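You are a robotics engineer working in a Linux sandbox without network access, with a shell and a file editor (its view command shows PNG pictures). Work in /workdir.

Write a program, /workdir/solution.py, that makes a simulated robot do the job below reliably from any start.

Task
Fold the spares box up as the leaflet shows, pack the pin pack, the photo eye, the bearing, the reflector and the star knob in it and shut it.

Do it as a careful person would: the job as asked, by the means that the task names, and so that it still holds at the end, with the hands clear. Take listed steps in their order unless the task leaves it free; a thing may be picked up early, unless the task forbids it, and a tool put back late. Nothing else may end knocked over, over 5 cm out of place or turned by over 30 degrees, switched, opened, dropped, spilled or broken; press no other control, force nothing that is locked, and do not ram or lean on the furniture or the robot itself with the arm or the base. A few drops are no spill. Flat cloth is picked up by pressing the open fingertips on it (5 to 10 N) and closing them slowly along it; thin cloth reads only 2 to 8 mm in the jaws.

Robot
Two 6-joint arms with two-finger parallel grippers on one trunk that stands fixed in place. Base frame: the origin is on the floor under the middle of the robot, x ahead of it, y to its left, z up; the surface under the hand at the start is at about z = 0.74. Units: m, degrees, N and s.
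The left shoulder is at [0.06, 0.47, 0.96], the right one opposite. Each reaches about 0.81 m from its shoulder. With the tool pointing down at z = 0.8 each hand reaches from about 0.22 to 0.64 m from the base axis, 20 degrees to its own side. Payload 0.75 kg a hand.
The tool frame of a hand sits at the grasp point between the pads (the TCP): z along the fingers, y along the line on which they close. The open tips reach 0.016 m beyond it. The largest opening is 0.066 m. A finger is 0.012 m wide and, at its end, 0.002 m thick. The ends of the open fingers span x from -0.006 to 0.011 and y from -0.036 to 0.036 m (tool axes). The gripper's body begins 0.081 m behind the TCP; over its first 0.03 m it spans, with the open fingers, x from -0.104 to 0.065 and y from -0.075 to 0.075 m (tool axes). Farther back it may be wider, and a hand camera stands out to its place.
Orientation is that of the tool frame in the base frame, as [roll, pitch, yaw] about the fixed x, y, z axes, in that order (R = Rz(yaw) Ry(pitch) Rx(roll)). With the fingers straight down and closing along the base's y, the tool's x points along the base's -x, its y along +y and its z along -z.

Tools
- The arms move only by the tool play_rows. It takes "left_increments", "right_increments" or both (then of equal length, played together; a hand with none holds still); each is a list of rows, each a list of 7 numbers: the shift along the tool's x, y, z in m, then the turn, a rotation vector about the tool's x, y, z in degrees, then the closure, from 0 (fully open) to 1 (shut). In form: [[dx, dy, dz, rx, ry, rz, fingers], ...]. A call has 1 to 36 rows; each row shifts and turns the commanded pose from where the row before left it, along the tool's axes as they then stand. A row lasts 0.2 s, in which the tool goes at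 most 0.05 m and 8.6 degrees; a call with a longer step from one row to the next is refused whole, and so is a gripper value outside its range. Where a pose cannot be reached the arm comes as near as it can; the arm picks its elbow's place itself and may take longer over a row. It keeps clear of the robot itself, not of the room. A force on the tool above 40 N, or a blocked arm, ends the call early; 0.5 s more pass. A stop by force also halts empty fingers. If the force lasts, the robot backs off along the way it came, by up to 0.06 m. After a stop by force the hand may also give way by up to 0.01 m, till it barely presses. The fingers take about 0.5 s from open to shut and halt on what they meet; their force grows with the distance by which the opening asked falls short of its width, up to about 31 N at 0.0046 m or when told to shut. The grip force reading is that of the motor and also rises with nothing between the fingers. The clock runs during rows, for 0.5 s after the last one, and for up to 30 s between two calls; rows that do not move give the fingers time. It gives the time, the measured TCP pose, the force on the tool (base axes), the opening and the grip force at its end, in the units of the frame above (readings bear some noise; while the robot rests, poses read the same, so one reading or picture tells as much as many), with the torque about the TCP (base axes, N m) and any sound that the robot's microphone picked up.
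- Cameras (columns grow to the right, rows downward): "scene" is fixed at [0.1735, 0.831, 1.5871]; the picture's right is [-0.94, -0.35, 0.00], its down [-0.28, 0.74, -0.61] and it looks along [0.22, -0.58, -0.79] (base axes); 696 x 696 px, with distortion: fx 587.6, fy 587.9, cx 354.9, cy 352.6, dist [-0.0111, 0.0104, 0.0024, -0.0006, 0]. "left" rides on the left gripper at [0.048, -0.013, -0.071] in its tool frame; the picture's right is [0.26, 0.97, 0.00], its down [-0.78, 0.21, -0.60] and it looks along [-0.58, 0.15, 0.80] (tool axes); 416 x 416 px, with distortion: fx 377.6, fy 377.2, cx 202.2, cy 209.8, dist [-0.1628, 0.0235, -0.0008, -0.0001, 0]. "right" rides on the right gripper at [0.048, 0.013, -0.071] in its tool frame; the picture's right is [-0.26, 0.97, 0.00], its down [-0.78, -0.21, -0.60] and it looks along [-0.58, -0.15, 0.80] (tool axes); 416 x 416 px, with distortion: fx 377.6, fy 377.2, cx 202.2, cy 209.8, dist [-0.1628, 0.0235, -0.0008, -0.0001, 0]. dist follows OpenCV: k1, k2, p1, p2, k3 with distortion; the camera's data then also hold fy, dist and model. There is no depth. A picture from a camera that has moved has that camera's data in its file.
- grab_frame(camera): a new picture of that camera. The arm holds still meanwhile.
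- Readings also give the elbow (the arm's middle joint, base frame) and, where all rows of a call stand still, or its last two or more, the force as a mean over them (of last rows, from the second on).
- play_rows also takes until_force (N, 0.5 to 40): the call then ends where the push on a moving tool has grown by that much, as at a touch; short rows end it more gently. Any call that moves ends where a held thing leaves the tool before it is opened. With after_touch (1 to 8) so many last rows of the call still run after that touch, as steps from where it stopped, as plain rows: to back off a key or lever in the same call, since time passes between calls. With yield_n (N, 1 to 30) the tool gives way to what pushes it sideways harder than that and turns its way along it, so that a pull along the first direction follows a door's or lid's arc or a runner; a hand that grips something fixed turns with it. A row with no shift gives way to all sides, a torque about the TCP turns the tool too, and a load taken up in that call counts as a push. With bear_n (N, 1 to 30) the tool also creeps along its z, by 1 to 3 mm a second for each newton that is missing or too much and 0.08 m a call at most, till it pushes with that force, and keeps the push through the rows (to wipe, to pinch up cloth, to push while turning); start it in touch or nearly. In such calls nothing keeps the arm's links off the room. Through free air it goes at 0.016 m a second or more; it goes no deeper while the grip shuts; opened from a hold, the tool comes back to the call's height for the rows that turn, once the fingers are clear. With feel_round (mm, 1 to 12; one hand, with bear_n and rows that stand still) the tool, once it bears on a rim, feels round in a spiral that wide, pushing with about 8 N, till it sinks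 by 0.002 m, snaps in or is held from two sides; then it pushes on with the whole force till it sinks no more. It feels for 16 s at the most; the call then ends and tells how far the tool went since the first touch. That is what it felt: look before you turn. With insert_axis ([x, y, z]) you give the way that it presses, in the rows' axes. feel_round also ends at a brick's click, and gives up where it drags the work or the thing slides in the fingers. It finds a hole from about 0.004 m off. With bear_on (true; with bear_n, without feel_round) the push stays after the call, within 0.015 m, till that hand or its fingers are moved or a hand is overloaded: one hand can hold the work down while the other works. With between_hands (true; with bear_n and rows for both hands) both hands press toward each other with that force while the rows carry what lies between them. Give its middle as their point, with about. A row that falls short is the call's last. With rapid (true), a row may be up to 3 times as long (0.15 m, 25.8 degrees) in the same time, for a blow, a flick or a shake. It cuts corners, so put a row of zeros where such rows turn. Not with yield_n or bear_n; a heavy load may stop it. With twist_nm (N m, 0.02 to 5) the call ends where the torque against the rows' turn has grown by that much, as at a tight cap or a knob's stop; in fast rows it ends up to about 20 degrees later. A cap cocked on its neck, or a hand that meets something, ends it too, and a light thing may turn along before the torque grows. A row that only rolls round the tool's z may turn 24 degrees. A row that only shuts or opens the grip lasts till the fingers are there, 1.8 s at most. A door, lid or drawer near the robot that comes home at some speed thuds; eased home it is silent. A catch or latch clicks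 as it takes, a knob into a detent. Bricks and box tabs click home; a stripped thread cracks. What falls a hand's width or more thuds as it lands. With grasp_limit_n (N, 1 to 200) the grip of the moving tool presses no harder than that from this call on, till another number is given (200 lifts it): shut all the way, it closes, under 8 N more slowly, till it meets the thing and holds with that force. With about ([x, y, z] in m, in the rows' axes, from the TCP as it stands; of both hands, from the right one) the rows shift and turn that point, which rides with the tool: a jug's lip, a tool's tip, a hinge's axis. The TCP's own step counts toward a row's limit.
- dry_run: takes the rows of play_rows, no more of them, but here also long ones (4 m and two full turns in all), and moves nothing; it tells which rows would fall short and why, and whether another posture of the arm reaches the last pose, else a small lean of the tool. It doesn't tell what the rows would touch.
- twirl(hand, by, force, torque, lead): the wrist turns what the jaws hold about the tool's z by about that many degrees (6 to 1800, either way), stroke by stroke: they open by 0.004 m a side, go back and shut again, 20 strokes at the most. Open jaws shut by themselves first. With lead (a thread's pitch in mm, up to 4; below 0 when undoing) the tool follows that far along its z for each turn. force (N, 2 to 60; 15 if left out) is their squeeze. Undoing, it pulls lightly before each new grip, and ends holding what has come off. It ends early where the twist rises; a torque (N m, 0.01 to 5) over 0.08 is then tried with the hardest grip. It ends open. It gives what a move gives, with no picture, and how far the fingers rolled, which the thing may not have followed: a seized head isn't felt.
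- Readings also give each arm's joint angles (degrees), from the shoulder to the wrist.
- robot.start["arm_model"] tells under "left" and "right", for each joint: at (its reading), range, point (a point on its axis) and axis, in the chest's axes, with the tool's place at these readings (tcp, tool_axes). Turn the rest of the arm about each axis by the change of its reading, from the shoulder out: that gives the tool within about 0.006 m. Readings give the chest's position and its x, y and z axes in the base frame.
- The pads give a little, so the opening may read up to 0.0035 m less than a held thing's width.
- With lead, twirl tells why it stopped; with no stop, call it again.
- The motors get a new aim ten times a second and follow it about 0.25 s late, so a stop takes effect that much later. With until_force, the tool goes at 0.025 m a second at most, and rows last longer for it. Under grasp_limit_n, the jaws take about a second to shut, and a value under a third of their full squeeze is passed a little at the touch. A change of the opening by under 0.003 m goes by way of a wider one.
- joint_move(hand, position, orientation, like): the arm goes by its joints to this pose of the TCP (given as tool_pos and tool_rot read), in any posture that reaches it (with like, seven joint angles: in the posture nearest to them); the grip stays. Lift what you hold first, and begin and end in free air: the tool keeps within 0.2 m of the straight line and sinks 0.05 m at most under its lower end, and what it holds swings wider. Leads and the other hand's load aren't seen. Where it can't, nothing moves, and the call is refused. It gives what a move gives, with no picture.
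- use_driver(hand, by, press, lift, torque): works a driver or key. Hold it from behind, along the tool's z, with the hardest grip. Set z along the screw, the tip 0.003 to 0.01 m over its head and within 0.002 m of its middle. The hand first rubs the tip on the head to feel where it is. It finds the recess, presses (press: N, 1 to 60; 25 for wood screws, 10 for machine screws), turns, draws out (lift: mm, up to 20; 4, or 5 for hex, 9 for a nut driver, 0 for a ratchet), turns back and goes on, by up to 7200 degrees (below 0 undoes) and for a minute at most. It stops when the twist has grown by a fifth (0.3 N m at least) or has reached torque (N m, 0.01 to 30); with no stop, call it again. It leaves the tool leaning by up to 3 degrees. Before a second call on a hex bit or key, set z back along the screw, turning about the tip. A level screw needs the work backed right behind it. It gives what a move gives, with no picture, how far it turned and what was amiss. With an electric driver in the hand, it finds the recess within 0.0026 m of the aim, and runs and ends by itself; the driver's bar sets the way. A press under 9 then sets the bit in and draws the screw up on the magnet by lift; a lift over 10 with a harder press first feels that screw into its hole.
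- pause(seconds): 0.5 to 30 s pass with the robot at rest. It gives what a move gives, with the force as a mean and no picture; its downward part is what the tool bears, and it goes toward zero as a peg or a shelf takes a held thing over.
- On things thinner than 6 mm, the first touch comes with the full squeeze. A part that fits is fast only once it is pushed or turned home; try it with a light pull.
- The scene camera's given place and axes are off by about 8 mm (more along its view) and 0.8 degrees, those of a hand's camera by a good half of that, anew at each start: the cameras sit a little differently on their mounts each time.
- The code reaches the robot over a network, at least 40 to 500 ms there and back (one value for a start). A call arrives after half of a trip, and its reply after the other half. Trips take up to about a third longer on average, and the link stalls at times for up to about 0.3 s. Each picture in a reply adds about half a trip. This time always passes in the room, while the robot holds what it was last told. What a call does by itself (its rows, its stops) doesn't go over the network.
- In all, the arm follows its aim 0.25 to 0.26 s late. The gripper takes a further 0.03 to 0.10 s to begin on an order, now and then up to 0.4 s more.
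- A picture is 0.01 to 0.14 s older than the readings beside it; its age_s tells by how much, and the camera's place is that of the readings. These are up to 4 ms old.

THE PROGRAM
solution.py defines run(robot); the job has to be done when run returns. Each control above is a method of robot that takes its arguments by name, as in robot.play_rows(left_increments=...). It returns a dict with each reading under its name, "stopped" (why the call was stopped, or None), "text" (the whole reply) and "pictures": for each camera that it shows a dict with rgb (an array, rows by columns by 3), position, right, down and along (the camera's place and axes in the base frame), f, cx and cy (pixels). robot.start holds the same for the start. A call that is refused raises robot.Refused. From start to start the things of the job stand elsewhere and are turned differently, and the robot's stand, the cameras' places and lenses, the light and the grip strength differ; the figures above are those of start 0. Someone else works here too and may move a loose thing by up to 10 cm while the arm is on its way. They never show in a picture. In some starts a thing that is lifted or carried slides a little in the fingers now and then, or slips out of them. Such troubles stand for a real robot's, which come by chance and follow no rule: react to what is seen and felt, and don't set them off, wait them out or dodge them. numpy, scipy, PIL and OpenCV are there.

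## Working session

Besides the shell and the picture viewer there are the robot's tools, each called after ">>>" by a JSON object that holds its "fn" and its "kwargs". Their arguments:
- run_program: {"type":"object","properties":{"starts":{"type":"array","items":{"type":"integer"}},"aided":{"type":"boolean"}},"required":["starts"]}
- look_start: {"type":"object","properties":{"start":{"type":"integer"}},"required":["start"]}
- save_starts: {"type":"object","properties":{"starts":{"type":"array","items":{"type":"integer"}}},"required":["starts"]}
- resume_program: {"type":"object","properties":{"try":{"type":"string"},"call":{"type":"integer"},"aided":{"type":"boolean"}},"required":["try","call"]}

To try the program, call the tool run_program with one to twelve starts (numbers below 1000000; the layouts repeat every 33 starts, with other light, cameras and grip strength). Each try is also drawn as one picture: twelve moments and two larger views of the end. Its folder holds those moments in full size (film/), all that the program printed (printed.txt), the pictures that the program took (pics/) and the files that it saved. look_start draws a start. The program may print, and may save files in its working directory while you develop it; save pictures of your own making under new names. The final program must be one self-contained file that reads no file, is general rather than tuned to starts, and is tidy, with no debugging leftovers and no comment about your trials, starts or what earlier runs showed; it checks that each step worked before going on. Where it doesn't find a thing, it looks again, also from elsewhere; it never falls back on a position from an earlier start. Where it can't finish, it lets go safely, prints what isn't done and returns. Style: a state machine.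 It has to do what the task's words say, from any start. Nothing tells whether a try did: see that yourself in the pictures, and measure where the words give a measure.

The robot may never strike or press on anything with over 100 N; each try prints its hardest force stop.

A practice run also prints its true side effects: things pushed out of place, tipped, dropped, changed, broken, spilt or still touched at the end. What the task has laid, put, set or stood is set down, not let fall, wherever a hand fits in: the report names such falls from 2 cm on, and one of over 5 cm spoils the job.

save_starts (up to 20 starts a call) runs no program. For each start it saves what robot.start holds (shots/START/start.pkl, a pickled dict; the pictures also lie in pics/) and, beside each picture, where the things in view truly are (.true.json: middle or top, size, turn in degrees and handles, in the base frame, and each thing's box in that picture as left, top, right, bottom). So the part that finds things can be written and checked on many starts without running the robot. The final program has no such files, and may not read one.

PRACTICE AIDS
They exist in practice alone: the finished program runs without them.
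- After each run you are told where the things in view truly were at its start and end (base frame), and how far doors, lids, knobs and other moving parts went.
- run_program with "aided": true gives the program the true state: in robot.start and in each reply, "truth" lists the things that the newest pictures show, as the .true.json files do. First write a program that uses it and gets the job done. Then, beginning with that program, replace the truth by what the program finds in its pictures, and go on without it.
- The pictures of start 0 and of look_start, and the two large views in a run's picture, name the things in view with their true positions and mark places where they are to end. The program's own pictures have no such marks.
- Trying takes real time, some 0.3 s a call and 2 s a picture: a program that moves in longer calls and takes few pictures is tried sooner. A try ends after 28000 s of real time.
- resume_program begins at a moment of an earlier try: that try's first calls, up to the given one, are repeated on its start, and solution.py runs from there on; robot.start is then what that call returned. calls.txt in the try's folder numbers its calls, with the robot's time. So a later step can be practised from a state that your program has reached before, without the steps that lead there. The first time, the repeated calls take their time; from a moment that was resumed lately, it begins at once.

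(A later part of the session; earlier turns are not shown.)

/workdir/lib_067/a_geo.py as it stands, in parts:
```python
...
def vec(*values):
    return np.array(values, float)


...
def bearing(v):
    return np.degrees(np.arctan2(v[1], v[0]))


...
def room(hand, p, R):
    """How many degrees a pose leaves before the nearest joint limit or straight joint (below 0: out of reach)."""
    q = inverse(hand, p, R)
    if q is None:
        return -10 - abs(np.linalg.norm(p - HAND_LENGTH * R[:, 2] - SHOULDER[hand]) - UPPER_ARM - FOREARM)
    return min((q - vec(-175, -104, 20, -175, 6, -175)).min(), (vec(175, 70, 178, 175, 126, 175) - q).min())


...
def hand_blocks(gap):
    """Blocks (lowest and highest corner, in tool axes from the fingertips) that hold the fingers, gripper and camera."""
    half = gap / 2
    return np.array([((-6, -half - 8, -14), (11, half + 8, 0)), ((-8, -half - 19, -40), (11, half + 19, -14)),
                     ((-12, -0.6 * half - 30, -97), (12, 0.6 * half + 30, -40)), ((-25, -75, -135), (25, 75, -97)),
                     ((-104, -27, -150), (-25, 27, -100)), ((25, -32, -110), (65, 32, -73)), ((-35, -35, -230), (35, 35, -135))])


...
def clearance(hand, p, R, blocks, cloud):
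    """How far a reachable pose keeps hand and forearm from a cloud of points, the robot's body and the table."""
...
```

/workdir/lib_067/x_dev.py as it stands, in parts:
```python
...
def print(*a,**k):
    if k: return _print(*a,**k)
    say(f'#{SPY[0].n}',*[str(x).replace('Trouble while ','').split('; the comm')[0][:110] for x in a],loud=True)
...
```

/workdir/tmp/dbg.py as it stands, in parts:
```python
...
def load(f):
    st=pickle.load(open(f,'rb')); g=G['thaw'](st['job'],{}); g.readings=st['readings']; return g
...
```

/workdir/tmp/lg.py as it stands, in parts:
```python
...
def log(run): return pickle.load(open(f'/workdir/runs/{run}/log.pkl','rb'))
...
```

```bash
cd /workdir; cat > tmp/flaps.py <<'E'
exec(open('/workdir/tmp/lg.py').read())
import re
for run in sorted(glob.glob('/workdir/runs/06[3-9]*_start*')+glob.glob('/workdir/runs/0[7-9]*_start*')):
    T=open(run+'/log.txt').read(); ws=[(int(m[1]),m[2]) for m in re.finditer(r' #(\d+) work '+sys.argv[1]+r'\S* (\d+)',T)]
    if not ws: continue
    L=pickle.load(open(run+'/log.pkl','rb')); o=[]
    for n,f in ws:
        e=[e for e in L if e['n']>n+5 and e['cam']=='scene']
        if e: k=re.search(rf' #{n} work (\S+)',T)[1]; o.append(f"{f}>{e[0]['fold'][k]:.0f}")
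    print(run[-11:],' '.join(o))
E
python tmp/flaps.py flap; grep -h "sweep back ear-" -B3 runs/06[67]_start*/log.txt | grep -c . ; python - <<'E'
exec(open('/workdir/tmp/lg.py').read())
for run in sorted(glob.glob('/workdir/runs/06[5-9]*_start*')):
    C=pickle.load(open(run+'/calls.pkl','rb'))
    for c in C:
        if c['who'][1]=='sweep' and c['kw'].get('grasp_limit_n')==200:
            p,R,gap,_=c['cmd']['left']
            if p[0]<330: print(run[-2:],c['n'],p,round(bearing(c['box'][1][:,0])),f"gap {gap:.0f} clear {clearance('left',p,R,hand_blocks(gap),vec(2000,0,0)[None]):.1f} room {room('left',p,R):.0f}",'OUT' if 'out of reach' in c['r']['text'] else '')
E
```

```text
/063_start4 0>11 9>52
/063_start6 0>10 9>41
/064_start3 9>42
065_start10 0>9 10>52
066_start25 0>0 9>51
066_start30 0>10 8>51
066_start32 0>7 6>48
066_start33 9>46
066_start34 0>11 11>52
066_start38 7>45
066_start48 0>10 9>53
066_start49 0>0 0>10 8>50
067_start35 0>12 10>54
067_start36 0>11 10>54
067_start37 0>11 10>52
067_start39 0>9 0>16 10>56
067_start41 0>11 10>39
067_start42 0>10 10>55
067_start45 0>10 10>52
067_start46 0>11 10>37 35>58
067_start47 0>12 10>51
119
10 415 [251.   98.8  24.3] 3 gap 0 clear -5.7 room 10 
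25 321 [260.5 105.1  24. ] 2 gap 0 clear 5.3 room 12 
26 300 [258.8 107.5  24.3] 2 gap 0 clear 4.0 room 12 
30 378 [259.7 104.8  24.5] 2 gap 0 clear 5.2 room 12 
32 384 [251.   99.7  24.5] 3 gap 0 clear -4.4 room 11 
33 321 [259.6  96.5  24.5] 2 gap 0 clear 5.3 room 12 
34 354 [259.6  96.5  24.1] 3 gap 0 clear 3.8 room 12 
38 289 [252.4  98.4  24.1] 2 gap 0 clear -2.8 room 11 
48 352 [260.   93.8  24.2] 2 gap 0 clear 4.7 room 12 
49 290 [259.1 101.9  24.1] 1 gap 0 clear 5.7 room 12 
35 284 [252.7  91.7  24.2] 1 gap 0 clear -0.5 room 12 
36 292 [261.3  95.6  24. ] 2 gap 0 clear 6.7 room 12 
37 289 [255.1 107.1  24.1] 1 gap 0 clear 1.8 room 12 
39 323 [268.3 107.1  24.3] 3 gap 0 clear 12.9 room 12 
41 355 [260.4 109.1  24.2] 3 gap 0 clear 5.1 room 12 
42 320 [265.1  97.   24.5] 2 gap 0 clear 10.8 room 13 
44 368 [257.7 102.4  24. ] 5 gap 0 clear -0.5 room 10 OUT
44 383 [257.3 101.4  23.9] 5 gap 0 clear -1.0 room 10 OUT
44 398 [256.8 100.6  24. ] 5 gap 0 clear -1.4 room 10 OUT
44 413 [256.4  99.7  24. ] 5 gap 0 clear -1.7 room 10 OUT
44 428 [256.   98.9  24. ] 5 gap 0 clear -2.0 room 10 OUT
44 443 [256.1  98.6  24. ] 4 gap 0 clear -2.0 room 10 OUT
45 446 [262.2  99.1  24.3] 2 gap 0 clear 7.4 room 12 
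46 320 [253.7 106.1  24.3] 3 gap 0 clear -2.3 room 11 
47 285 [256.4 101.2  24. ] 2 gap 0 clear 1.1 room 11 
```

```bash
cd /workdir && wc -l lib/*.py && cat lib/h_parts.py
```

```text
   158 lib/a_geo.py
    84 lib/b_box.py
   192 lib/c_see.py
   202 lib/d_est.py
   224 lib/e_arm.py
    62 lib/f_fold.py
   100 lib/g_find.py
   126 lib/h_parts.py
   223 lib/i_bench.py
   264 lib/j_handle.py
   335 lib/k_folder.py
   315 lib/l_job.py
   119 lib/x_dev.py
  2404 total


# ---------------------------------------------------------------- the spare parts

WHITE, PRINT, BLUE, YELLOW, RED = (215, 215, 210), (165, 165, 162), (45, 80, 160), (205, 170, 25), (185, 30, 30)
ORANGE, STEEL, BLACK, BRASS = (175, 75, 55), (125, 125, 125), (55, 55, 55), (200, 160, 75)


def oblong(first, last, width):
    return np.array([(first, -width / 2, 0), (last, -width / 2, 0), (last, width / 2, 0), (first, width / 2, 0)], float)


def circle(diameter):
    return np.array([diameter / 2 * heading(a) for a in range(0, 360, 15)])


def traits(rgb):
    """Brightness, redness and yellowness, in a measure that the strength of the light only shifts."""
    red, green, blue = np.moveaxis(np.log(np.asarray(rgb, np.float32) + 20), -1, 0)
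    return np.stack([(red + green + blue) / 3, red - green, 0.6 * (green - blue)], -1)


def dull_glare(picture, tint, radius):
    """Glare pales a glossy colour but keeps its hue: each patch of that hue gets its full colour back, over glare and print."""
    redness, yellowness = picture[..., 0] - picture[..., 1], picture[..., 1] - picture[..., 2]
    strength = {YELLOW: np.minimum(yellowness - redness - 28, redness + 12), BLUE: -yellowness - 14,
                RED: np.minimum(redness - 20, redness - 4.5 * yellowness)}[tint]
    weight, light = (cv2.morphologyEx(np.clip(image, 0, 1), cv2.MORPH_CLOSE, disc(radius))[..., None]
                     for image in (strength / 10, picture.max(2) / max(tint)))
    picture += weight * (light * tint - picture)


def lighten_card(picture, tan):
    """Makes all card equally light, so that its shaded corners do not pass for something black."""
    weight = np.clip((tan - 0.07) / 0.05, 0, 1)
    picture *= 1 + (weight * np.maximum(130 / (picture.mean(2) + 1) - 1, 0))[..., None]


class Part:
    """A part: its outline, its looks (layers of outline, foot, top and colour), how it is gripped and where it goes.

    It is gripped across its own y axis. period is the turn after which it looks the same, 0 for a round part.
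    While it lies in the box, packed holds its place and heading in the box's axes.
    """

    def __init__(self, name, outline, height, period, width, level, berth, tint, layers):
        self.name, self.outline, self.height, self.period = name, outline, height, period
        self.width, self.level, self.berth, self.tint, self.layers = width, level, berth, tint, layers
        self.p, self.yaw, self.packed, self.fallen = None, 0.0, None, False
        self.enough = {BLACK: 0.65, ORANGE: 0.5}.get(tint, 0.58)
        length, breadth = outline[:, :2].max(0)
        self.block = np.array([(-length, -breadth, level - height), (length, breadth, level)])

    def points(self, p=None, yaw=None):
        """Points round the part's top."""
        p, yaw = (self.p, self.yaw) if p is None else (p, yaw)
        ring = np.concatenate([corner + np.arange(0, length, 12)[:, None] * along
                               for corner, along, length, _ in zip(*sides_of(self.outline[:, :2]))])
        return p + np.c_[ring, np.full(len(ring), self.height)] @ rot(yaw * Z).T

    def sketch(self, view, p, yaw, window, ground):
        """How the part would look on a raster, and the cells that it and a margin round it cover."""
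        picture = np.zeros(window.points.shape, np.float32) + ground
        covered = np.zeros(window.points.shape[:2], np.float32)
        for outline, foot, top, colour in self.layers:
            flat = p + outline @ rot(yaw * Z).T
            for solid, shade in ((np.r_[flat + foot * Z, flat + top * Z], 0.62), (flat + top * Z, 1.0)):
                cells = window.shadow(view, [solid])
                picture[cells > 0] = shade * vec(*colour)
                covered = np.maximum(covered, cells)
        return picture, cv2.dilate(covered, disc(int(7 / window.step)))

    def match(self, view, p, reach, step, yaws, allowed=None):
        """The likeness (up to 1), place and heading of the best match within reach of p."""
        level = p[2] + self.layers[-1][2]
        area, window = around(p, reach, step, level), around(p, np.abs(self.outline).max() + 22, step, level)
        rim = len(window.points) // 2 * step
        whole = Raster(area.low - rim, area.points[-1, -1, :2] + rim, step, level)
        picture = whole.of(view, view.soft)
        seen = picture.any(2) & (whole.of(view, view.arms) < 0.5)
        if seen.sum() < 100:
            return 0.0, p, self.yaw
        if self.tint == BLACK:
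            lighten_card(picture, whole.of(view, view.tan))
        picture[~seen] = ground = np.median(picture[seen], 0)
        if self.tint in (YELLOW, RED, BLUE):
            dull_glare(picture, self.tint, int(5 / step))
        picture = traits(picture) - traits(ground)
        energy, open_cells = (picture ** 2).sum(2), 1 if allowed is None else allowed(area.points)
        hue = (traits(self.tint) - traits(ground)) * np.float32((1, 0, 0) if self.tint == BLACK else (0, 1, 1))
        tint = picture @ (hue / (hue @ hue))
        found = []
        for yaw in yaws:
            drawn, mask = self.sketch(view, p, yaw, window, ground)
            sketch = traits(cv2.GaussianBlur(drawn, (0, 0), 0.8))
            sketch = (sketch - sketch[mask > 0].mean(0)) * mask[..., None]
            sums = [cv2.matchTemplate(image, mask, cv2.TM_CCORR) for image in (energy, *cv2.split(picture))]
            spread = np.maximum(sums[0] - sum(s ** 2 for s in sums[1:]) / mask.sum(), 0.35 * (sketch ** 2).sum())
            likeness = cv2.matchTemplate(picture, sketch, cv2.TM_CCORR) / np.sqrt(spread * (sketch ** 2).sum())
            tinted = cv2.erode((np.abs(drawn - self.tint).sum(2) < 60).astype(np.float32), disc(int(1.5 / step)))
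            likeness *= np.clip(cv2.matchTemplate(tint, tinted, cv2.TM_CCORR) / max(tinted.sum(), 1) / 0.4, 0, 1)
            found.append((*peak_of(likeness * open_cells, area), yaw))
        likeness, place, yaw = max(found, key=lambda f: f[0])
        return likeness, place + p[2] * Z, yaw

    def find(self, view, p, reach, allowed=None):
        """A coarse search, then a fine one. A part with a coloured end is also tried swung round about that end."""
        _, p, yaw = self.match(view, p, reach, 2.5, np.arange(0, max(self.period, 1), 15), allowed)
        guesses = [(p, yaw)] + [(p + 2 * self.layers[-1][0].mean(0) @ rot(yaw * Z).T, yaw + 180)] * (self.period == 360)
        return max((self.match(view, p, 6, 1.0, yaw + np.arange(-10, 11, 2) if self.period else [0.0]) for p, yaw in guesses),
                   key=lambda found: found[0])


def spare_parts():
    """The parts, in the order in which they are packed. Berths are in the box's axes, with each part along its y."""
    return [
        Part('pin pack', oblong(-45, 45, 28), 22, 360, 28, 6, (-48, 0), BLUE,
             [(oblong(-45, 45, 28), 0, 22, WHITE), (oblong(-28, 41, 12), 22, 22, PRINT), (oblong(-45, -32, 28), 22, 22, BLUE)]),
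        Part('photo eye', oblong(-35, 35, 30), 20, 180, 30, 6, (-6, -22), YELLOW, [(oblong(-23, 23, 30), 0, 20, YELLOW)]),
        Part('bearing', circle(40), 17, 0, 40, 4, (41, -30), ORANGE,
             [(circle(40), 0, 17, STEEL), (circle(35), 17, 17, ORANGE), (circle(23), 17, 17, STEEL), (circle(17), 17, 17, BLACK)]),
        Part('reflector', oblong(-25, 25, 36), 16, 180, 36, 5, (43, 27), RED,
             [(oblong(-25, 25, 36), 0, 15, WHITE), (oblong(-22, 22, 30), 16, 16, RED)]),
        Part('star knob', circle(40), 24, 0, 36, 3, (-4, 37), BLACK,
             [(circle(37), 0, 12, BLACK), (circle(18), 12, 24, BLACK), (circle(11), 24, 24, BRASS)]),
    ]
```

```bash
cd /workdir && cat lib/i_bench.py
```

```text
# ---------------------------------------------------------------- knowing where things are, and getting about among them

AMPLE = 12.0


class Bench(Rig):
    """The robot at its table: it keeps track of the box and the parts, and moves the hands clear of them."""

    def __init__(self, robot):
        super().__init__(robot)
        view = self.belief.adopt(View('scene', robot.start['pictures']['scene']))
        self.table, self.parts, self.box_found = Table(view), spare_parts(), False
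        self.home = {hand: self.rest_pose(hand, view.p) for hand in HANDS}
        self.unsure, self.stuck = {}, 0
        self.belief.expect_box(vec(400, 250, 0), 0)

    @property
    def box(self):
        return self.belief.box

    # ---- getting about

    @staticmethod
    def rest_pose(hand, eye):
        """A pose beside the shoulder in which the arm hides least of the table from the scene camera."""
        spots = Raster((230, -350), (650, 650), 50).points.reshape(-1, 3)
        sight = spots[:, None] + (eye - spots)[:, None] * np.arange(100, 620, 25)[:, None] / eye[2]

        def cost(pose):
            joints, _, p, _ = chain(hand, inverse(hand, *pose))
            near = [distance_to_line(sight, a, b) < radius for a, b, radius in
                    ((joints[1], joints[2], 50), (joints[2], joints[3], 45), (joints[3], p, 95))]
            return np.any(near, 0).any(1).sum() + np.linalg.norm(p - vec(400, 100, 0)) / 100
        ways = [-MIRROR[hand] * a for a in range(-90, 136, 15)]
        return min(((SHOULDER[hand] + 260 * heading(a) + 5 * Z, tool(a)) for a in ways), key=cost)

    def obstacles(self, hand=None, box=None, without=None):
        """Points on all that a hand must keep clear of; with a hand named, on the other arm too.

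        The box counts as it stands, unless another one is given in its stead or False leaves it out.
        """
        clouds = [self.table.leaflet] + ([self.arm[OTHER[hand]].cloud()] if hand else [vec(2000, 0, 0)[None]])
        clouds += [part.points() for part in self.parts if part.p is not None and part is not without]
        if box is not False and self.box_found:
            cloud = box_cloud(box or self.box)
            clouds.append(cloud[cloud[:, 2] > 8])
        return np.concatenate(clouds)

    def ease(self, hand, poses, cloud, gap=WIDEST, load=None):
        """The least margin, in degrees of joint travel or millimetres of clearance, of some poses; at most AMPLE."""
        least = min([AMPLE] + [room(hand, *pose[:2]) for pose in poses])
        if least < 0:
            return least - AMPLE
        blocks = hand_blocks(gap) if load is None else np.r_[hand_blocks(gap), [load.block]]
        return min([least] + [min(stoop(hand, *pose[:2]), clearance(hand, *pose[:2], blocks, cloud)) for pose in poses])

    def travel(self, hand, p, R, gap=None, height=80.0):
        """Through free air: up, across by the joints and down again, as low as the things in the way allow."""
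        arm, cloud, routes = self.arm[hand], self.obstacles(hand), []
        for rise, draw in product((0, 30, 70, 130), (0, 120)):
            ends = [raised(hand, at, axes, height + rise) for at, axes in ((arm.p, arm.R), (p, R))]
            if min(room(hand, *end) for end in ends) < 0:
                continue
            first, last = (inverse(hand, *end) for end in ends)
            route = []
            for t in np.linspace(0, 1, int(np.abs(last - first).max() / 7) + 2):
                at, axes = forward(hand, first + (last - first) * t)
                at = at + draw * sin(180 * t) * unit((SHOULDER[hand] - at) * (1, 1, 0))
                route.append(raised(hand, at, axes, min(ends[0][0][2], ends[1][0][2])))
            spare = [clearance(hand, *pose, hand_blocks(max(arm.gap, gap or 0)) if arm.load is None else
                               np.r_[hand_blocks(arm.opening), [arm.load.block]], cloud)
                     if room(hand, *pose) > 0 else -100 for pose in route]
            routes.append((min(spare), route))
            if min(spare) > 8:
                break
        if not routes:
            raise Trouble(f'the {hand} hand has no way to {p.round()}')
        route = max(routes, key=lambda r: r[0])[1]
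        self.move(**{hand: [to(*route[0]), to(gap=gap, push=0)] + [to(*pose) for pose in route[1:]] + [to(p, R)]},
                  stride=40, turn=8, free=True)

    def rest(self, *hands):
        for hand in hands:
            if np.linalg.norm(self.arm[hand].p - self.home[hand][0]) > 30:
                self.travel(hand, *self.home[hand], WIDEST, 120)

    def withdraw(self, hand):
        """Stops pushing, loosens the grip and draws the fingers back and up."""
        arm = self.arm[hand]
        if arm.p[2] > 190:
            return
        gap = min(WIDEST, arm.opening + 12) if arm.opening > 1 else 0
        self.move(**{hand: [to(push=0), to(gap=gap), to(), to()]})
        p = arm.p - 35 * arm.R[:, 2]
        self.move(**{hand: [to(p), to(*raised(hand, p, arm.R, p[2] + 45))]}, stride=15, free=True)

    # ---- looking

    def doubt(self, names, *outcomes):
        """Notes that one crease or a tuple of them is being worked: the next look tries these outcomes, the likeliest first."""
        self.unsure[names] = [dict(zip(np.atleast_1d(names).tolist(), np.atleast_1d(angles))) for angles in outcomes]
        for name, angle in self.unsure[names][0].items():
            self.belief.expect_fold(name, angle, 7)

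    def best_fit(self, prior, views, widest=40):
        """Fits the box; tries the other outcomes for the creases being worked, and other angles for any panel that is amiss."""
        def retry(folds):
            trial = prior.copy()
            for crease, angle in {**{crease: best.box.fold[crease] for crease in unsure}, **folds}.items():
                trial.expect_fold(crease, angle, 7)
            return trial.fit(views, widest)
        best, unsure = prior.copy().fit(views, widest), {name for outcomes in self.unsure.values() for name in outcomes[0]}
        for outcomes in self.unsure.values():
            for outcome in outcomes[1:]:
                if (trial := retry(outcome)).merit > best.merit + 3:
                    best = trial
        for name in CREASES:
            panel, worked = NAMES.index(name), name in unsure
            if best.agreement() > 0.45 and (best.agreement(name) < 0.6 if worked else best.missed[panel] > max(8, best.matched[panel])):
                trial = retry({name: best.scan(views, name)})
                if trial.merit > best.merit + 8 and (worked or trial.matched[panel] > max(8, 1.5 * trial.missed[panel])):
                    best = trial
                    unsure.add(name)
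        return best

    def believe(self, belief, views):
        self.belief, self.unsure = belief, {}
        for view in views:
            belief.place(view)

    def look(self, *cameras, shift=2.5, enough=0.5):
        """Fits the box to new pictures, and gives the first of them."""
        views = [self.picture(camera) for camera in cameras]
        self.belief.expect_box(shift=shift, turn=shift / 2.5)
        self.belief.loosen_folds(1.0)
        best = self.best_fit(self.belief, views)
        if best.agreement() < enough and 'scene' not in cameras:
            views.append(self.picture('scene'))
            best = self.best_fit(self.belief, views)
        if best.agreement() < enough:
            raise Trouble('the box is not as it was')
        self.believe(best, views)
        return views[0]

    def find_box(self, view):
        """Searches a whole scene picture for the box."""
        trials = []
        for box in search_box(view, self.box, range(-180, 180, 4))[:3]:
            trial = self.belief.copy()
            trial.expect_box(box.p, box.yaw, 60, 5)
            trial.loosen_folds(2.0)
            trials.append(self.best_fit(trial, [view], 14))
            if trials[-1].agreement() > 0.65:
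                break
        best = max(trials, key=lambda belief: belief.merit, default=None)
        if best is None or best.agreement() < 0.45:
            raise Trouble('the box is not to be seen')
        self.believe(best, [view])
        self.box_found = True

    def sight_box(self, hand):
        """Fits the box to a hand's picture, however far off that hand's readings may be; tells whether that worked."""
        view, trial = self.picture(hand), self.belief.copy()
        for box in search_box(view, trial.box, trial.box.yaw + np.arange(-9, 10, 3))[:1]:
            trial.take_in(view, box)
        if trial.fit([view], 20).agreement() < 0.65 or trial.matched.sum() < 60:
            return False
        self.believe(trial, [view])
        self.arm[hand].settle()
        return True

    def viewpoints(self, hand, target, distances):
        """Free poses from which the hand camera sees a spot: distance, pose and wrist angles."""
        cloud, azimuth, found = self.obstacles(hand), bearing(target - SHOULDER[hand]), []
        for distance, swing, elevation, spin in product(distances, (0, -30, 30, -60, 60), (60, 45, 33), (0, -40, 40, -80, 80)):
            p, R = self.aimed(hand, target, distance, azimuth + swing, elevation, spin)
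            if 240 < p[0] < 540 and p[2] > 85 and -R[2, 2] > cos(40) and self.ease(hand, [(p, R)], cloud) > 10:
                wrist = inverse(hand, p, R)[3:]
                if abs(wrist[2]) < 100:
                    found.append((distance, (p, R), wrist))
        return found

    def find_parts(self, view):
        """Looks all over the table in a picture for the parts that are neither packed nor out of its sight."""
        def in_sight(points):
            uv = view.project(points)
            return view.inside(uv, 8) & (sample(covered, uv) < 0.5)

        def allowed(points):
            leaflet = np.interp(points[..., 1], *self.table.front.T[1::-1], left=1e3, right=1e3) if len(self.table.front) else 1e3
            return (self.table.margin(points) > 0) & (points[..., 0] < np.minimum(leaflet, 760)) & in_sight(points)
        covered = np.maximum(cv2.dilate(view.arms, disc(8)), silhouette(self.box, view))
        for part in self.parts:
            if part.packed or (part.p is not None and (not in_sight(part.points()).all() or part.spot(view, 20))):
                continue
            likeness, p, yaw = part.find(view, vec(450, 80, 0), 560, allowed)
            if likeness > part.enough + (0 if part.p is None else 0.1):
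                part.p, part.yaw = p, yaw

    def seek(self, part, hand):
        """Looks for a part from farther off, all round where it was."""
        for _, pose, _ in sorted(self.viewpoints(hand, part.p, (260, 330)), key=lambda option: -option[1][0][2])[:4:3]:
            self.travel(hand, *pose, WIDEST)
            if part.spot(self.picture(hand), 130):
                part.packed = part.packed and np.abs(self.box.local(part.p)).max() < 85
                return
        part.p, part.packed = None, False
        raise Trouble(f'the {part.name} is not where it was')

    def hunt_parts(self):
        """Looks over the table with both hand cameras till every part has been seen."""
        for hand, x, y in (('right', 420, -200), ('right', 420, 0), ('left', 480, 200), ('right', 580, -150), ('left', 420, 450)):
            if all(part.p is not None for part in self.parts):
                return
            self.rest(OTHER[hand])
            options = self.viewpoints(hand, vec(x, y, 0), (330, 400))
            if options:
                self.travel(hand, *max(options, key=lambda o: o[1][0][2])[1], WIDEST)
                self.find_parts(self.picture(hand))
        if any(part.p is None for part in self.parts):
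            raise Trouble('a part is not to be found')
```

```bash
cd /workdir && cat lib/j_handle.py
```

```text
# ---------------------------------------------------------------- moving parts and the box about

def peering(p, R):
    """The pose from which the hand camera has a gripping place in full view."""
    return p - 62 * R[:, 2] + 33 * R[:, 0], R


def grip_pose(part, place, yaw, pitch, roll=0):
    """The pose in which a part that lies at a place is held: pitched along the part, and rolled across it."""
    level = part.level + 5 * abs(sin(pitch)) + part.width / 2 * abs(sin(roll))
    return place + level * Z, rot(roll * heading(yaw)) @ tool(yaw, pitch, yaw)


def awkwardness(part, pitch):
    """How much margin it is worth to hold a part at the handiest pitch instead of this one."""
    return abs(pitch - 12) / (8 if part.period else 3)


Grip = namedtuple('Grip', 'merit hand yaw pitch roll')


class Handler(Bench):
    """Takes and sets down the parts, and carries the box."""

    # ---- parts

    @property
    def leeway(self):
        """How much tighter than usual a grip may be after repeated trouble."""
        return 3 * min(self.stuck, 3)

    def grips(self, part, box=None):
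        """The ways to grip a part where it lies beside the box, the best first."""
        cloud, found = self.obstacles(box=box, without=part), []
        rolls = [roll for roll in (0, -12, 12, -20, 20) if part.level + part.width * abs(sin(roll)) < part.height - 3]
        for hand in HANDS:
            outwards = bearing(part.p - SHOULDER[hand])
            yaws = part.yaw + vec(0, 180) if part.period else outwards + vec(0, -30, 30, -60, 60, -90, 90)
            for yaw, pitch, roll in product(yaws, (15, 5, 24, 33, 40, -15, -30), rolls if part.period else [0]):
                p, R = grip_pose(part, part.p, yaw, pitch, roll)
                margin = self.ease(hand, [(p, R), (p + 40 * Z, R), peering(p, R)], cloud, part.width + 24)
                if margin > 1 - self.leeway:
                    found.append(Grip(margin - awkwardness(part, pitch) - abs(roll) / 2 - abs(wrap(yaw - outwards)) / 60, hand, yaw, pitch, roll))
        return sorted(found, reverse=True)

    def take(self, part, grip):
        """Looks at a part from close by and lifts it. Tells whether it did; if the part lies otherwise, the grip needs planning anew."""
        hand, arm, expected, turned = grip.hand, self.arm[grip.hand], part.p, part.yaw
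        self.rest(OTHER[hand])
        self.travel(hand, *peering(*grip_pose(part, part.p, *grip[2:])), WIDEST)
        if not part.spot(self.picture(hand), 45):
            self.seek(part, hand)
            return False
        turned = wrap(part.yaw - turned, 180) if part.period else 0
        p, R = grip_pose(part, part.p, grip.yaw + turned, grip.pitch, grip.roll)
        if (np.linalg.norm(part.p - expected) > 25 or abs(turned) > 20
                or min(room(hand, p + up * Z, R) for up in (0, 34)) < 0.5 or stoop(hand, p, R) < -1 - self.leeway):
            return False
        self.move(**{hand: [to(p + 34 * Z, R, min(WIDEST, part.width + (10 if part.packed else 24)))]}, stride=20, free=True)
        self.move(**{hand: [to(p + 6 * Z, R), to(p), to()]}, stride=9)
        if arm.pose[0][2] > p[2] + 6:
            raise Trouble(f'the fingers came down on the {part.name}')
        self.move(**{hand: [to(gap=0), to(), to(), to()]}, grip=20)
        if self.stuck > 1 and abs(arm.opening + 1 - part.height) < 3:
            part.width = part.height
        if not -4 < arm.opening - part.width < 5:
            raise Trouble(f'the {part.name} is not rightly in the fingers')
        arm.load, part.packed = part, False
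        self.origin, part.p = (part.p, p, R), None
        self.move(**{hand: [to(p + 22 * Z)]}, stride=8, free=True)
        if arm.opening < part.width - 7:
            raise Trouble(f'the {part.name} has slipped')
        return True

    def set_down(self, hand, place, p, R):
        """From just above a place: lowers the held part onto it, lets go and lifts the hand."""
        arm = self.arm[hand]
        part = arm.load
        if arm.opening < part.width - 10:
            raise Trouble(f'the {part.name} has slipped')
        self.move(**{hand: [to(p + 12 * Z, R)]}, stride=10, free=True)
        self.move(**{hand: [to(p - 1.5 * Z), to()]}, stride=3)
        if arm.pose[0][2] > p[2] + 15 and place is not self.origin[0]:
            raise Trouble(f'the {part.name} has come down on something')
        arm.load, part.p, part.yaw = None, place, bearing(-R[:, 0])
        arm.gap = arm.opening
        self.move(**{hand: [to(gap=arm.opening + 9), to(), to(), to(p + 30 * Z)]}, stride=10)
        self.move(**{hand: [to(*raised(hand, p, R, 75))]}, free=True)

    def lose_load(self, hand):
        """A part that has slipped from the fingers is first looked for under them."""
        arm = self.arm[hand]
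        if arm.load:
            arm.load.p, arm.load = arm.pose[0] * (1, 1, 0), None

    def free_spots(self, part, hand, keep_out):
        """Places on the table for a part, lying along the line from the shoulder, the handiest first."""
        spots = Raster((self.table.near + 30, self.table.right + 30), (720, 620), 14).points.reshape(-1, 3)
        reach = np.linalg.norm((spots - SHOULDER[hand])[:, :2], axis=1)
        cost = np.maximum(reach - 480, 0) + 0.3 * np.linalg.norm(spots - part.p, axis=1)
        usable = (reach < 710) & (outside(keep_out, spots) > 36)
        others = self.obstacles(without=part)
        others = others[others[:, 2] < 60, :2]
        for spacing in (34, 24):
            for spot in spots[usable][cost[usable].argsort()]:
                yaw = bearing(spot - SHOULDER[hand])
                points = part.points(spot, yaw)
                if (self.table.margin(points).min() > 18 and outside(keep_out, points).min() > spacing - 6
                        and np.linalg.norm(others[:, None] - points[:, :2], axis=2).min() > spacing):
                    yield spot, yaw

    def shift(self, part, keep_out, later, giver, taker):
        """The giver moves a part outside an outline, to where the taker can get it beside the later box; tells whether there was a way."""
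        cloud, walls, wanted = self.obstacles(without=part), box_cloud(later), max(1, 6 - self.leeway)
        grips = sorted({grip.pitch: grip for grip in reversed(self.grips(part)) if grip.hand == giver}.values(), reverse=True)
        for spot, outwards in self.free_spots(part, taker, keep_out) if grips else ():
            again = ((grip_pose(part, spot, outwards, pitch), awkwardness(part, pitch)) for pitch in (15, 24, 33))
            if all(self.ease(taker, [pose, peering(*pose)], np.r_[cloud, walls], part.width + 24) < wanted + max(0, awkward - 2)
                   for pose, awkward in again):
                continue
            for change, grip, lying in product((0, -12, 12), grips, (outwards, outwards + 180)):
                p, R = grip_pose(part, spot, lying, grip.pitch + change)
                if grip.merit > grips[0].merit - 6 and self.ease(giver, [(p, R), (p + 40 * Z, R)], cloud, part.width + 12) > wanted:
                    if self.take(part, grip):
                        self.travel(giver, p + 25 * Z, R, height=part.level + 36)
                        self.set_down(giver, spot, p, R)
                    return True
        return False

    def berth(self, part, lying, pitch):
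        """A part's place in the box, and the pose that holds it there."""
        place = self.box.at(*part.berth, CARD)
        return place, *grip_pose(part, place, self.box.yaw + lying, pitch)

    def packing_plan(self, part):
        """The best grip with which a part can be put into its berth, with the hand's heading and pitch there."""
        cloud, plans, margins = self.obstacles(without=part), [], {}
        for hand, lying, pitch in product(HANDS, (90, -90), (15, 5, 21, -10)):
            _, p, R = self.berth(part, lying, pitch)
            margin = min(self.ease(hand, [(p, R)], cloud[cloud[:, 2] > 55], part.width + 5),
                         self.ease(hand, [(p + 65 * Z, R)], cloud, part.width, part))
            if margin > 0:
                margins[hand, lying, pitch] = margin - abs(wrap(lying - bearing(p - SHOULDER[hand]))) / 30
        for grip, ((hand, lying, pitch), margin) in product(self.grips(part), margins.items()):
            if hand == grip.hand and abs(pitch - grip.pitch) <= 12 and abs(grip.roll) <= 12:
                plans.append((grip.merit + margin - abs(pitch - grip.pitch) / 4, grip, lying, pitch))
        return max(plans)[1:] if plans else None

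    def stow(self, part, grip, lying, pitch):
        """Puts a part into its berth, and looks whether it lies there."""
        hand = grip.hand
        if not self.take(part, grip):
            return
        _, p, R = self.berth(part, lying, pitch)
        self.travel(hand, p + 60 * Z, R, height=p[2] + 60)
        self.look(hand, 'scene', shift=4)
        place, p, R = self.berth(part, lying, pitch)
        self.move(**{hand: [to(p + 52 * Z, R)]}, free=True)
        self.set_down(hand, place, p, R)
        part.packed = True
        self.travel(hand, *peering(part.p + 45 * Z, R), WIDEST)
        view = self.look(hand, shift=4)
        if not part.spot(view, 35):
            self.seek(part, hand)

    # ---- the box

    def courses(self, goal, cloud):
        """Runs of boxes from where the box stands to a goal that keep it clear of things and of the robot, the plainest first."""
        def spare(b):
            x = (b.p + points @ b.R.T)[:, 0]
            return vec(outside(outline, b.local(low)).min(), x[points[:, 2] > 12].min() - PLATFORM_EDGE, (x.min() - 80) / 2)
        box = self.box
        points, low = box.local(box_cloud(box)), cloud[cloud[:, 2] < 60]
        start, end = (np.r_[b.at(0, 60)[:2], b.yaw] for b in (box, goal))
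        outline, found = hull_of(points), []
        wanted = np.minimum(15, spare(box) - 2)
        turns = [turn for turn in wrap(goal.yaw - box.yaw) + vec(0, -360, 360) if abs(turn) < 250]
        for via, turn in product([None, *product((370, 410, 330, 450), (200, 280, 360, 440, 120))], turns):
            end[2] = start[2] + turn
            keys = [start, end] if via is None else [start, np.r_[via, start[2]], np.r_[via, end[2]], end]
            stands = np.concatenate([np.linspace(a, b, int(max(np.linalg.norm((b - a)[:2]) / 30, abs(b - a)[2] / 8)) + 2)[1:]
                                     for a, b in zip(keys, keys[1:])])
            boxes = [Box(vec(x, y, 0) - rot(yaw * Z) @ vec(0, 60, 0), rot(yaw * Z), box.fold) for x, y, yaw in stands]
            found.append((min(0, *((spare(b) - wanted).min() for b in boxes)), boxes))
        return sorted(found, key=lambda f: -f[0])

    def carry(self, goal):
        """Pinches a side that stands up and carries the box by it."""
        cloud, plans = self.obstacles(box=False), []
        holds = [(sign, mark, hand, yaw, pitch) for hand in HANDS for pitch in (0, -15, 15, -30) for yaw in (-90, 90)
                 for sign, mark in ((-1, '-'), (1, '+')) if self.box.fold['side' + mark] > 60]

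        def pinch(box, sign, mark, hand, yaw, pitch):
            fold = box.fold['side' + mark]
            fold += np.clip(91 - fold, 0, 6)
            return (box.at(sign * (86.5 + 22 * cos(fold)), 45, CARD / 2 + 22 * sin(fold)),
                    box.R @ tool(yaw, sign * (fold - 90), 0) @ rot(pitch * Y))
        for (lack, boxes), hold in product(self.courses(goal, cloud), holds):
            plans.append((lack + self.ease(hold[2], [pinch(b, *hold) for b in [self.box] + boxes], cloud, 30), boxes, hold))
            if plans[-1][0] > 7:
                break
        margin, boxes, hold = max(plans, key=lambda plan: plan[0])
        if margin < -10:
            raise Trouble('there is no way to carry the box')
        hand = hold[2]
        self.rest(OTHER[hand])
        p, R = pinch(self.box, *hold)
        self.travel(hand, p - 55 * R[:, 2], R, WIDEST)
        self.look(hand, shift=4)
        p, R = pinch(self.box, *hold)
        self.move(**{hand: [to(p - 35 * R[:, 2], R, 30), to(p)]}, stride=10, free=True)
        self.move(**{hand: [to(gap=0), to(), to()]}, grip=200)
        if not 0.7 < self.arm[hand].opening < 6:
            raise Trouble('the side of the box is not in the fingers')
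        path = [pinch(b, *hold) for b in [self.box] + boxes]
        self.move(**{hand: [to(p + 4 * Z, R) for p, R in path] + [to(*path[-1])]}, stride=16, turn=4.5, holding=True)
        self.belief.expect_box(goal.p, goal.yaw)
        p, R = path[-1]
        self.move(**{hand: [to(gap=30), to(), to(), to(p - 55 * R[:, 2])]}, stride=15, free=True)
        self.look(hand, 'scene', shift=8)

    def back_off(self, part):
        """Carries the box a little way, to where it leaves the hands most room at a part."""
        cloud = self.obstacles(box=False)
        places = [Box(self.box.p + 70 * heading(a), self.box.R, self.box.fold) for a in range(0, 360, 45)]
        places = [box for box in places if self.table.margin(box.p) > 70 and self.courses(box, cloud)[0][0] > -3]
        if places:
            self.carry(max(places, key=lambda box: max((grip.merit for grip in self.grips(part, box)), default=-99)))

    def drag(self, p):
        """Slides the flat blank under a fingertip."""
        cloud, plans = self.obstacles(box=False), []
        start = self.box.at(0, 55, CARD)
        end = start + p - self.box.p
        for hand, lean in product(HANDS, (0, 15, 30)):
            outwards = bearing(start - SHOULDER[hand])
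            R = tool(outwards, lean, outwards)
            plans.append((self.ease(hand, [(start, R), (start + 50 * Z, R), (end, R)], cloud, 0) - lean / 10, hand, lean, R))
        _, hand, _, R = max(plans, key=lambda plan: plan[0])
        self.rest(OTHER[hand])
        self.travel(hand, start + 50 * Z, R, 0)
        self.move(**{hand: [to(start), to(push=-8 * Z), to(end), to(), to(push=0)]}, stride=8)
        self.belief.expect_box(self.box.p + (self.arm[hand].pose[0] - start))
        self.move(**{hand: [to(end + 70 * Z)]}, free=True)
        self.look(hand, 'scene', shift=12)

    def hold(self, hand, y, lean, force):
        """Presses the base down with the shut fingers of one hand, which leans away to its own side."""
        if self.arm[hand].push.any():
            return
        R = tool(0, lean, 90 * MIRROR[hand])
        self.rest(OTHER[hand])
        self.travel(hand, self.box.at(0, y, 75), self.box.R @ R, WIDEST)
        self.look(hand, 'scene', shift=4)
        self.move(**{hand: [to(gap=0), to(), to(self.box.at(0, y, CARD + 5), self.box.R @ R)]}, stride=14, free=True, grip=200)
        self.move(**{hand: [to(self.box.at(0, y, CARD)), to(push=-force * Z)]}, stride=4)

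    def let_go(self, hand):
        arm = self.arm[hand]
        if arm.push.any():
            self.move(**{hand: [to(push=0), to(arm.p + 75 * Z)]}, stride=15, free=True)
```

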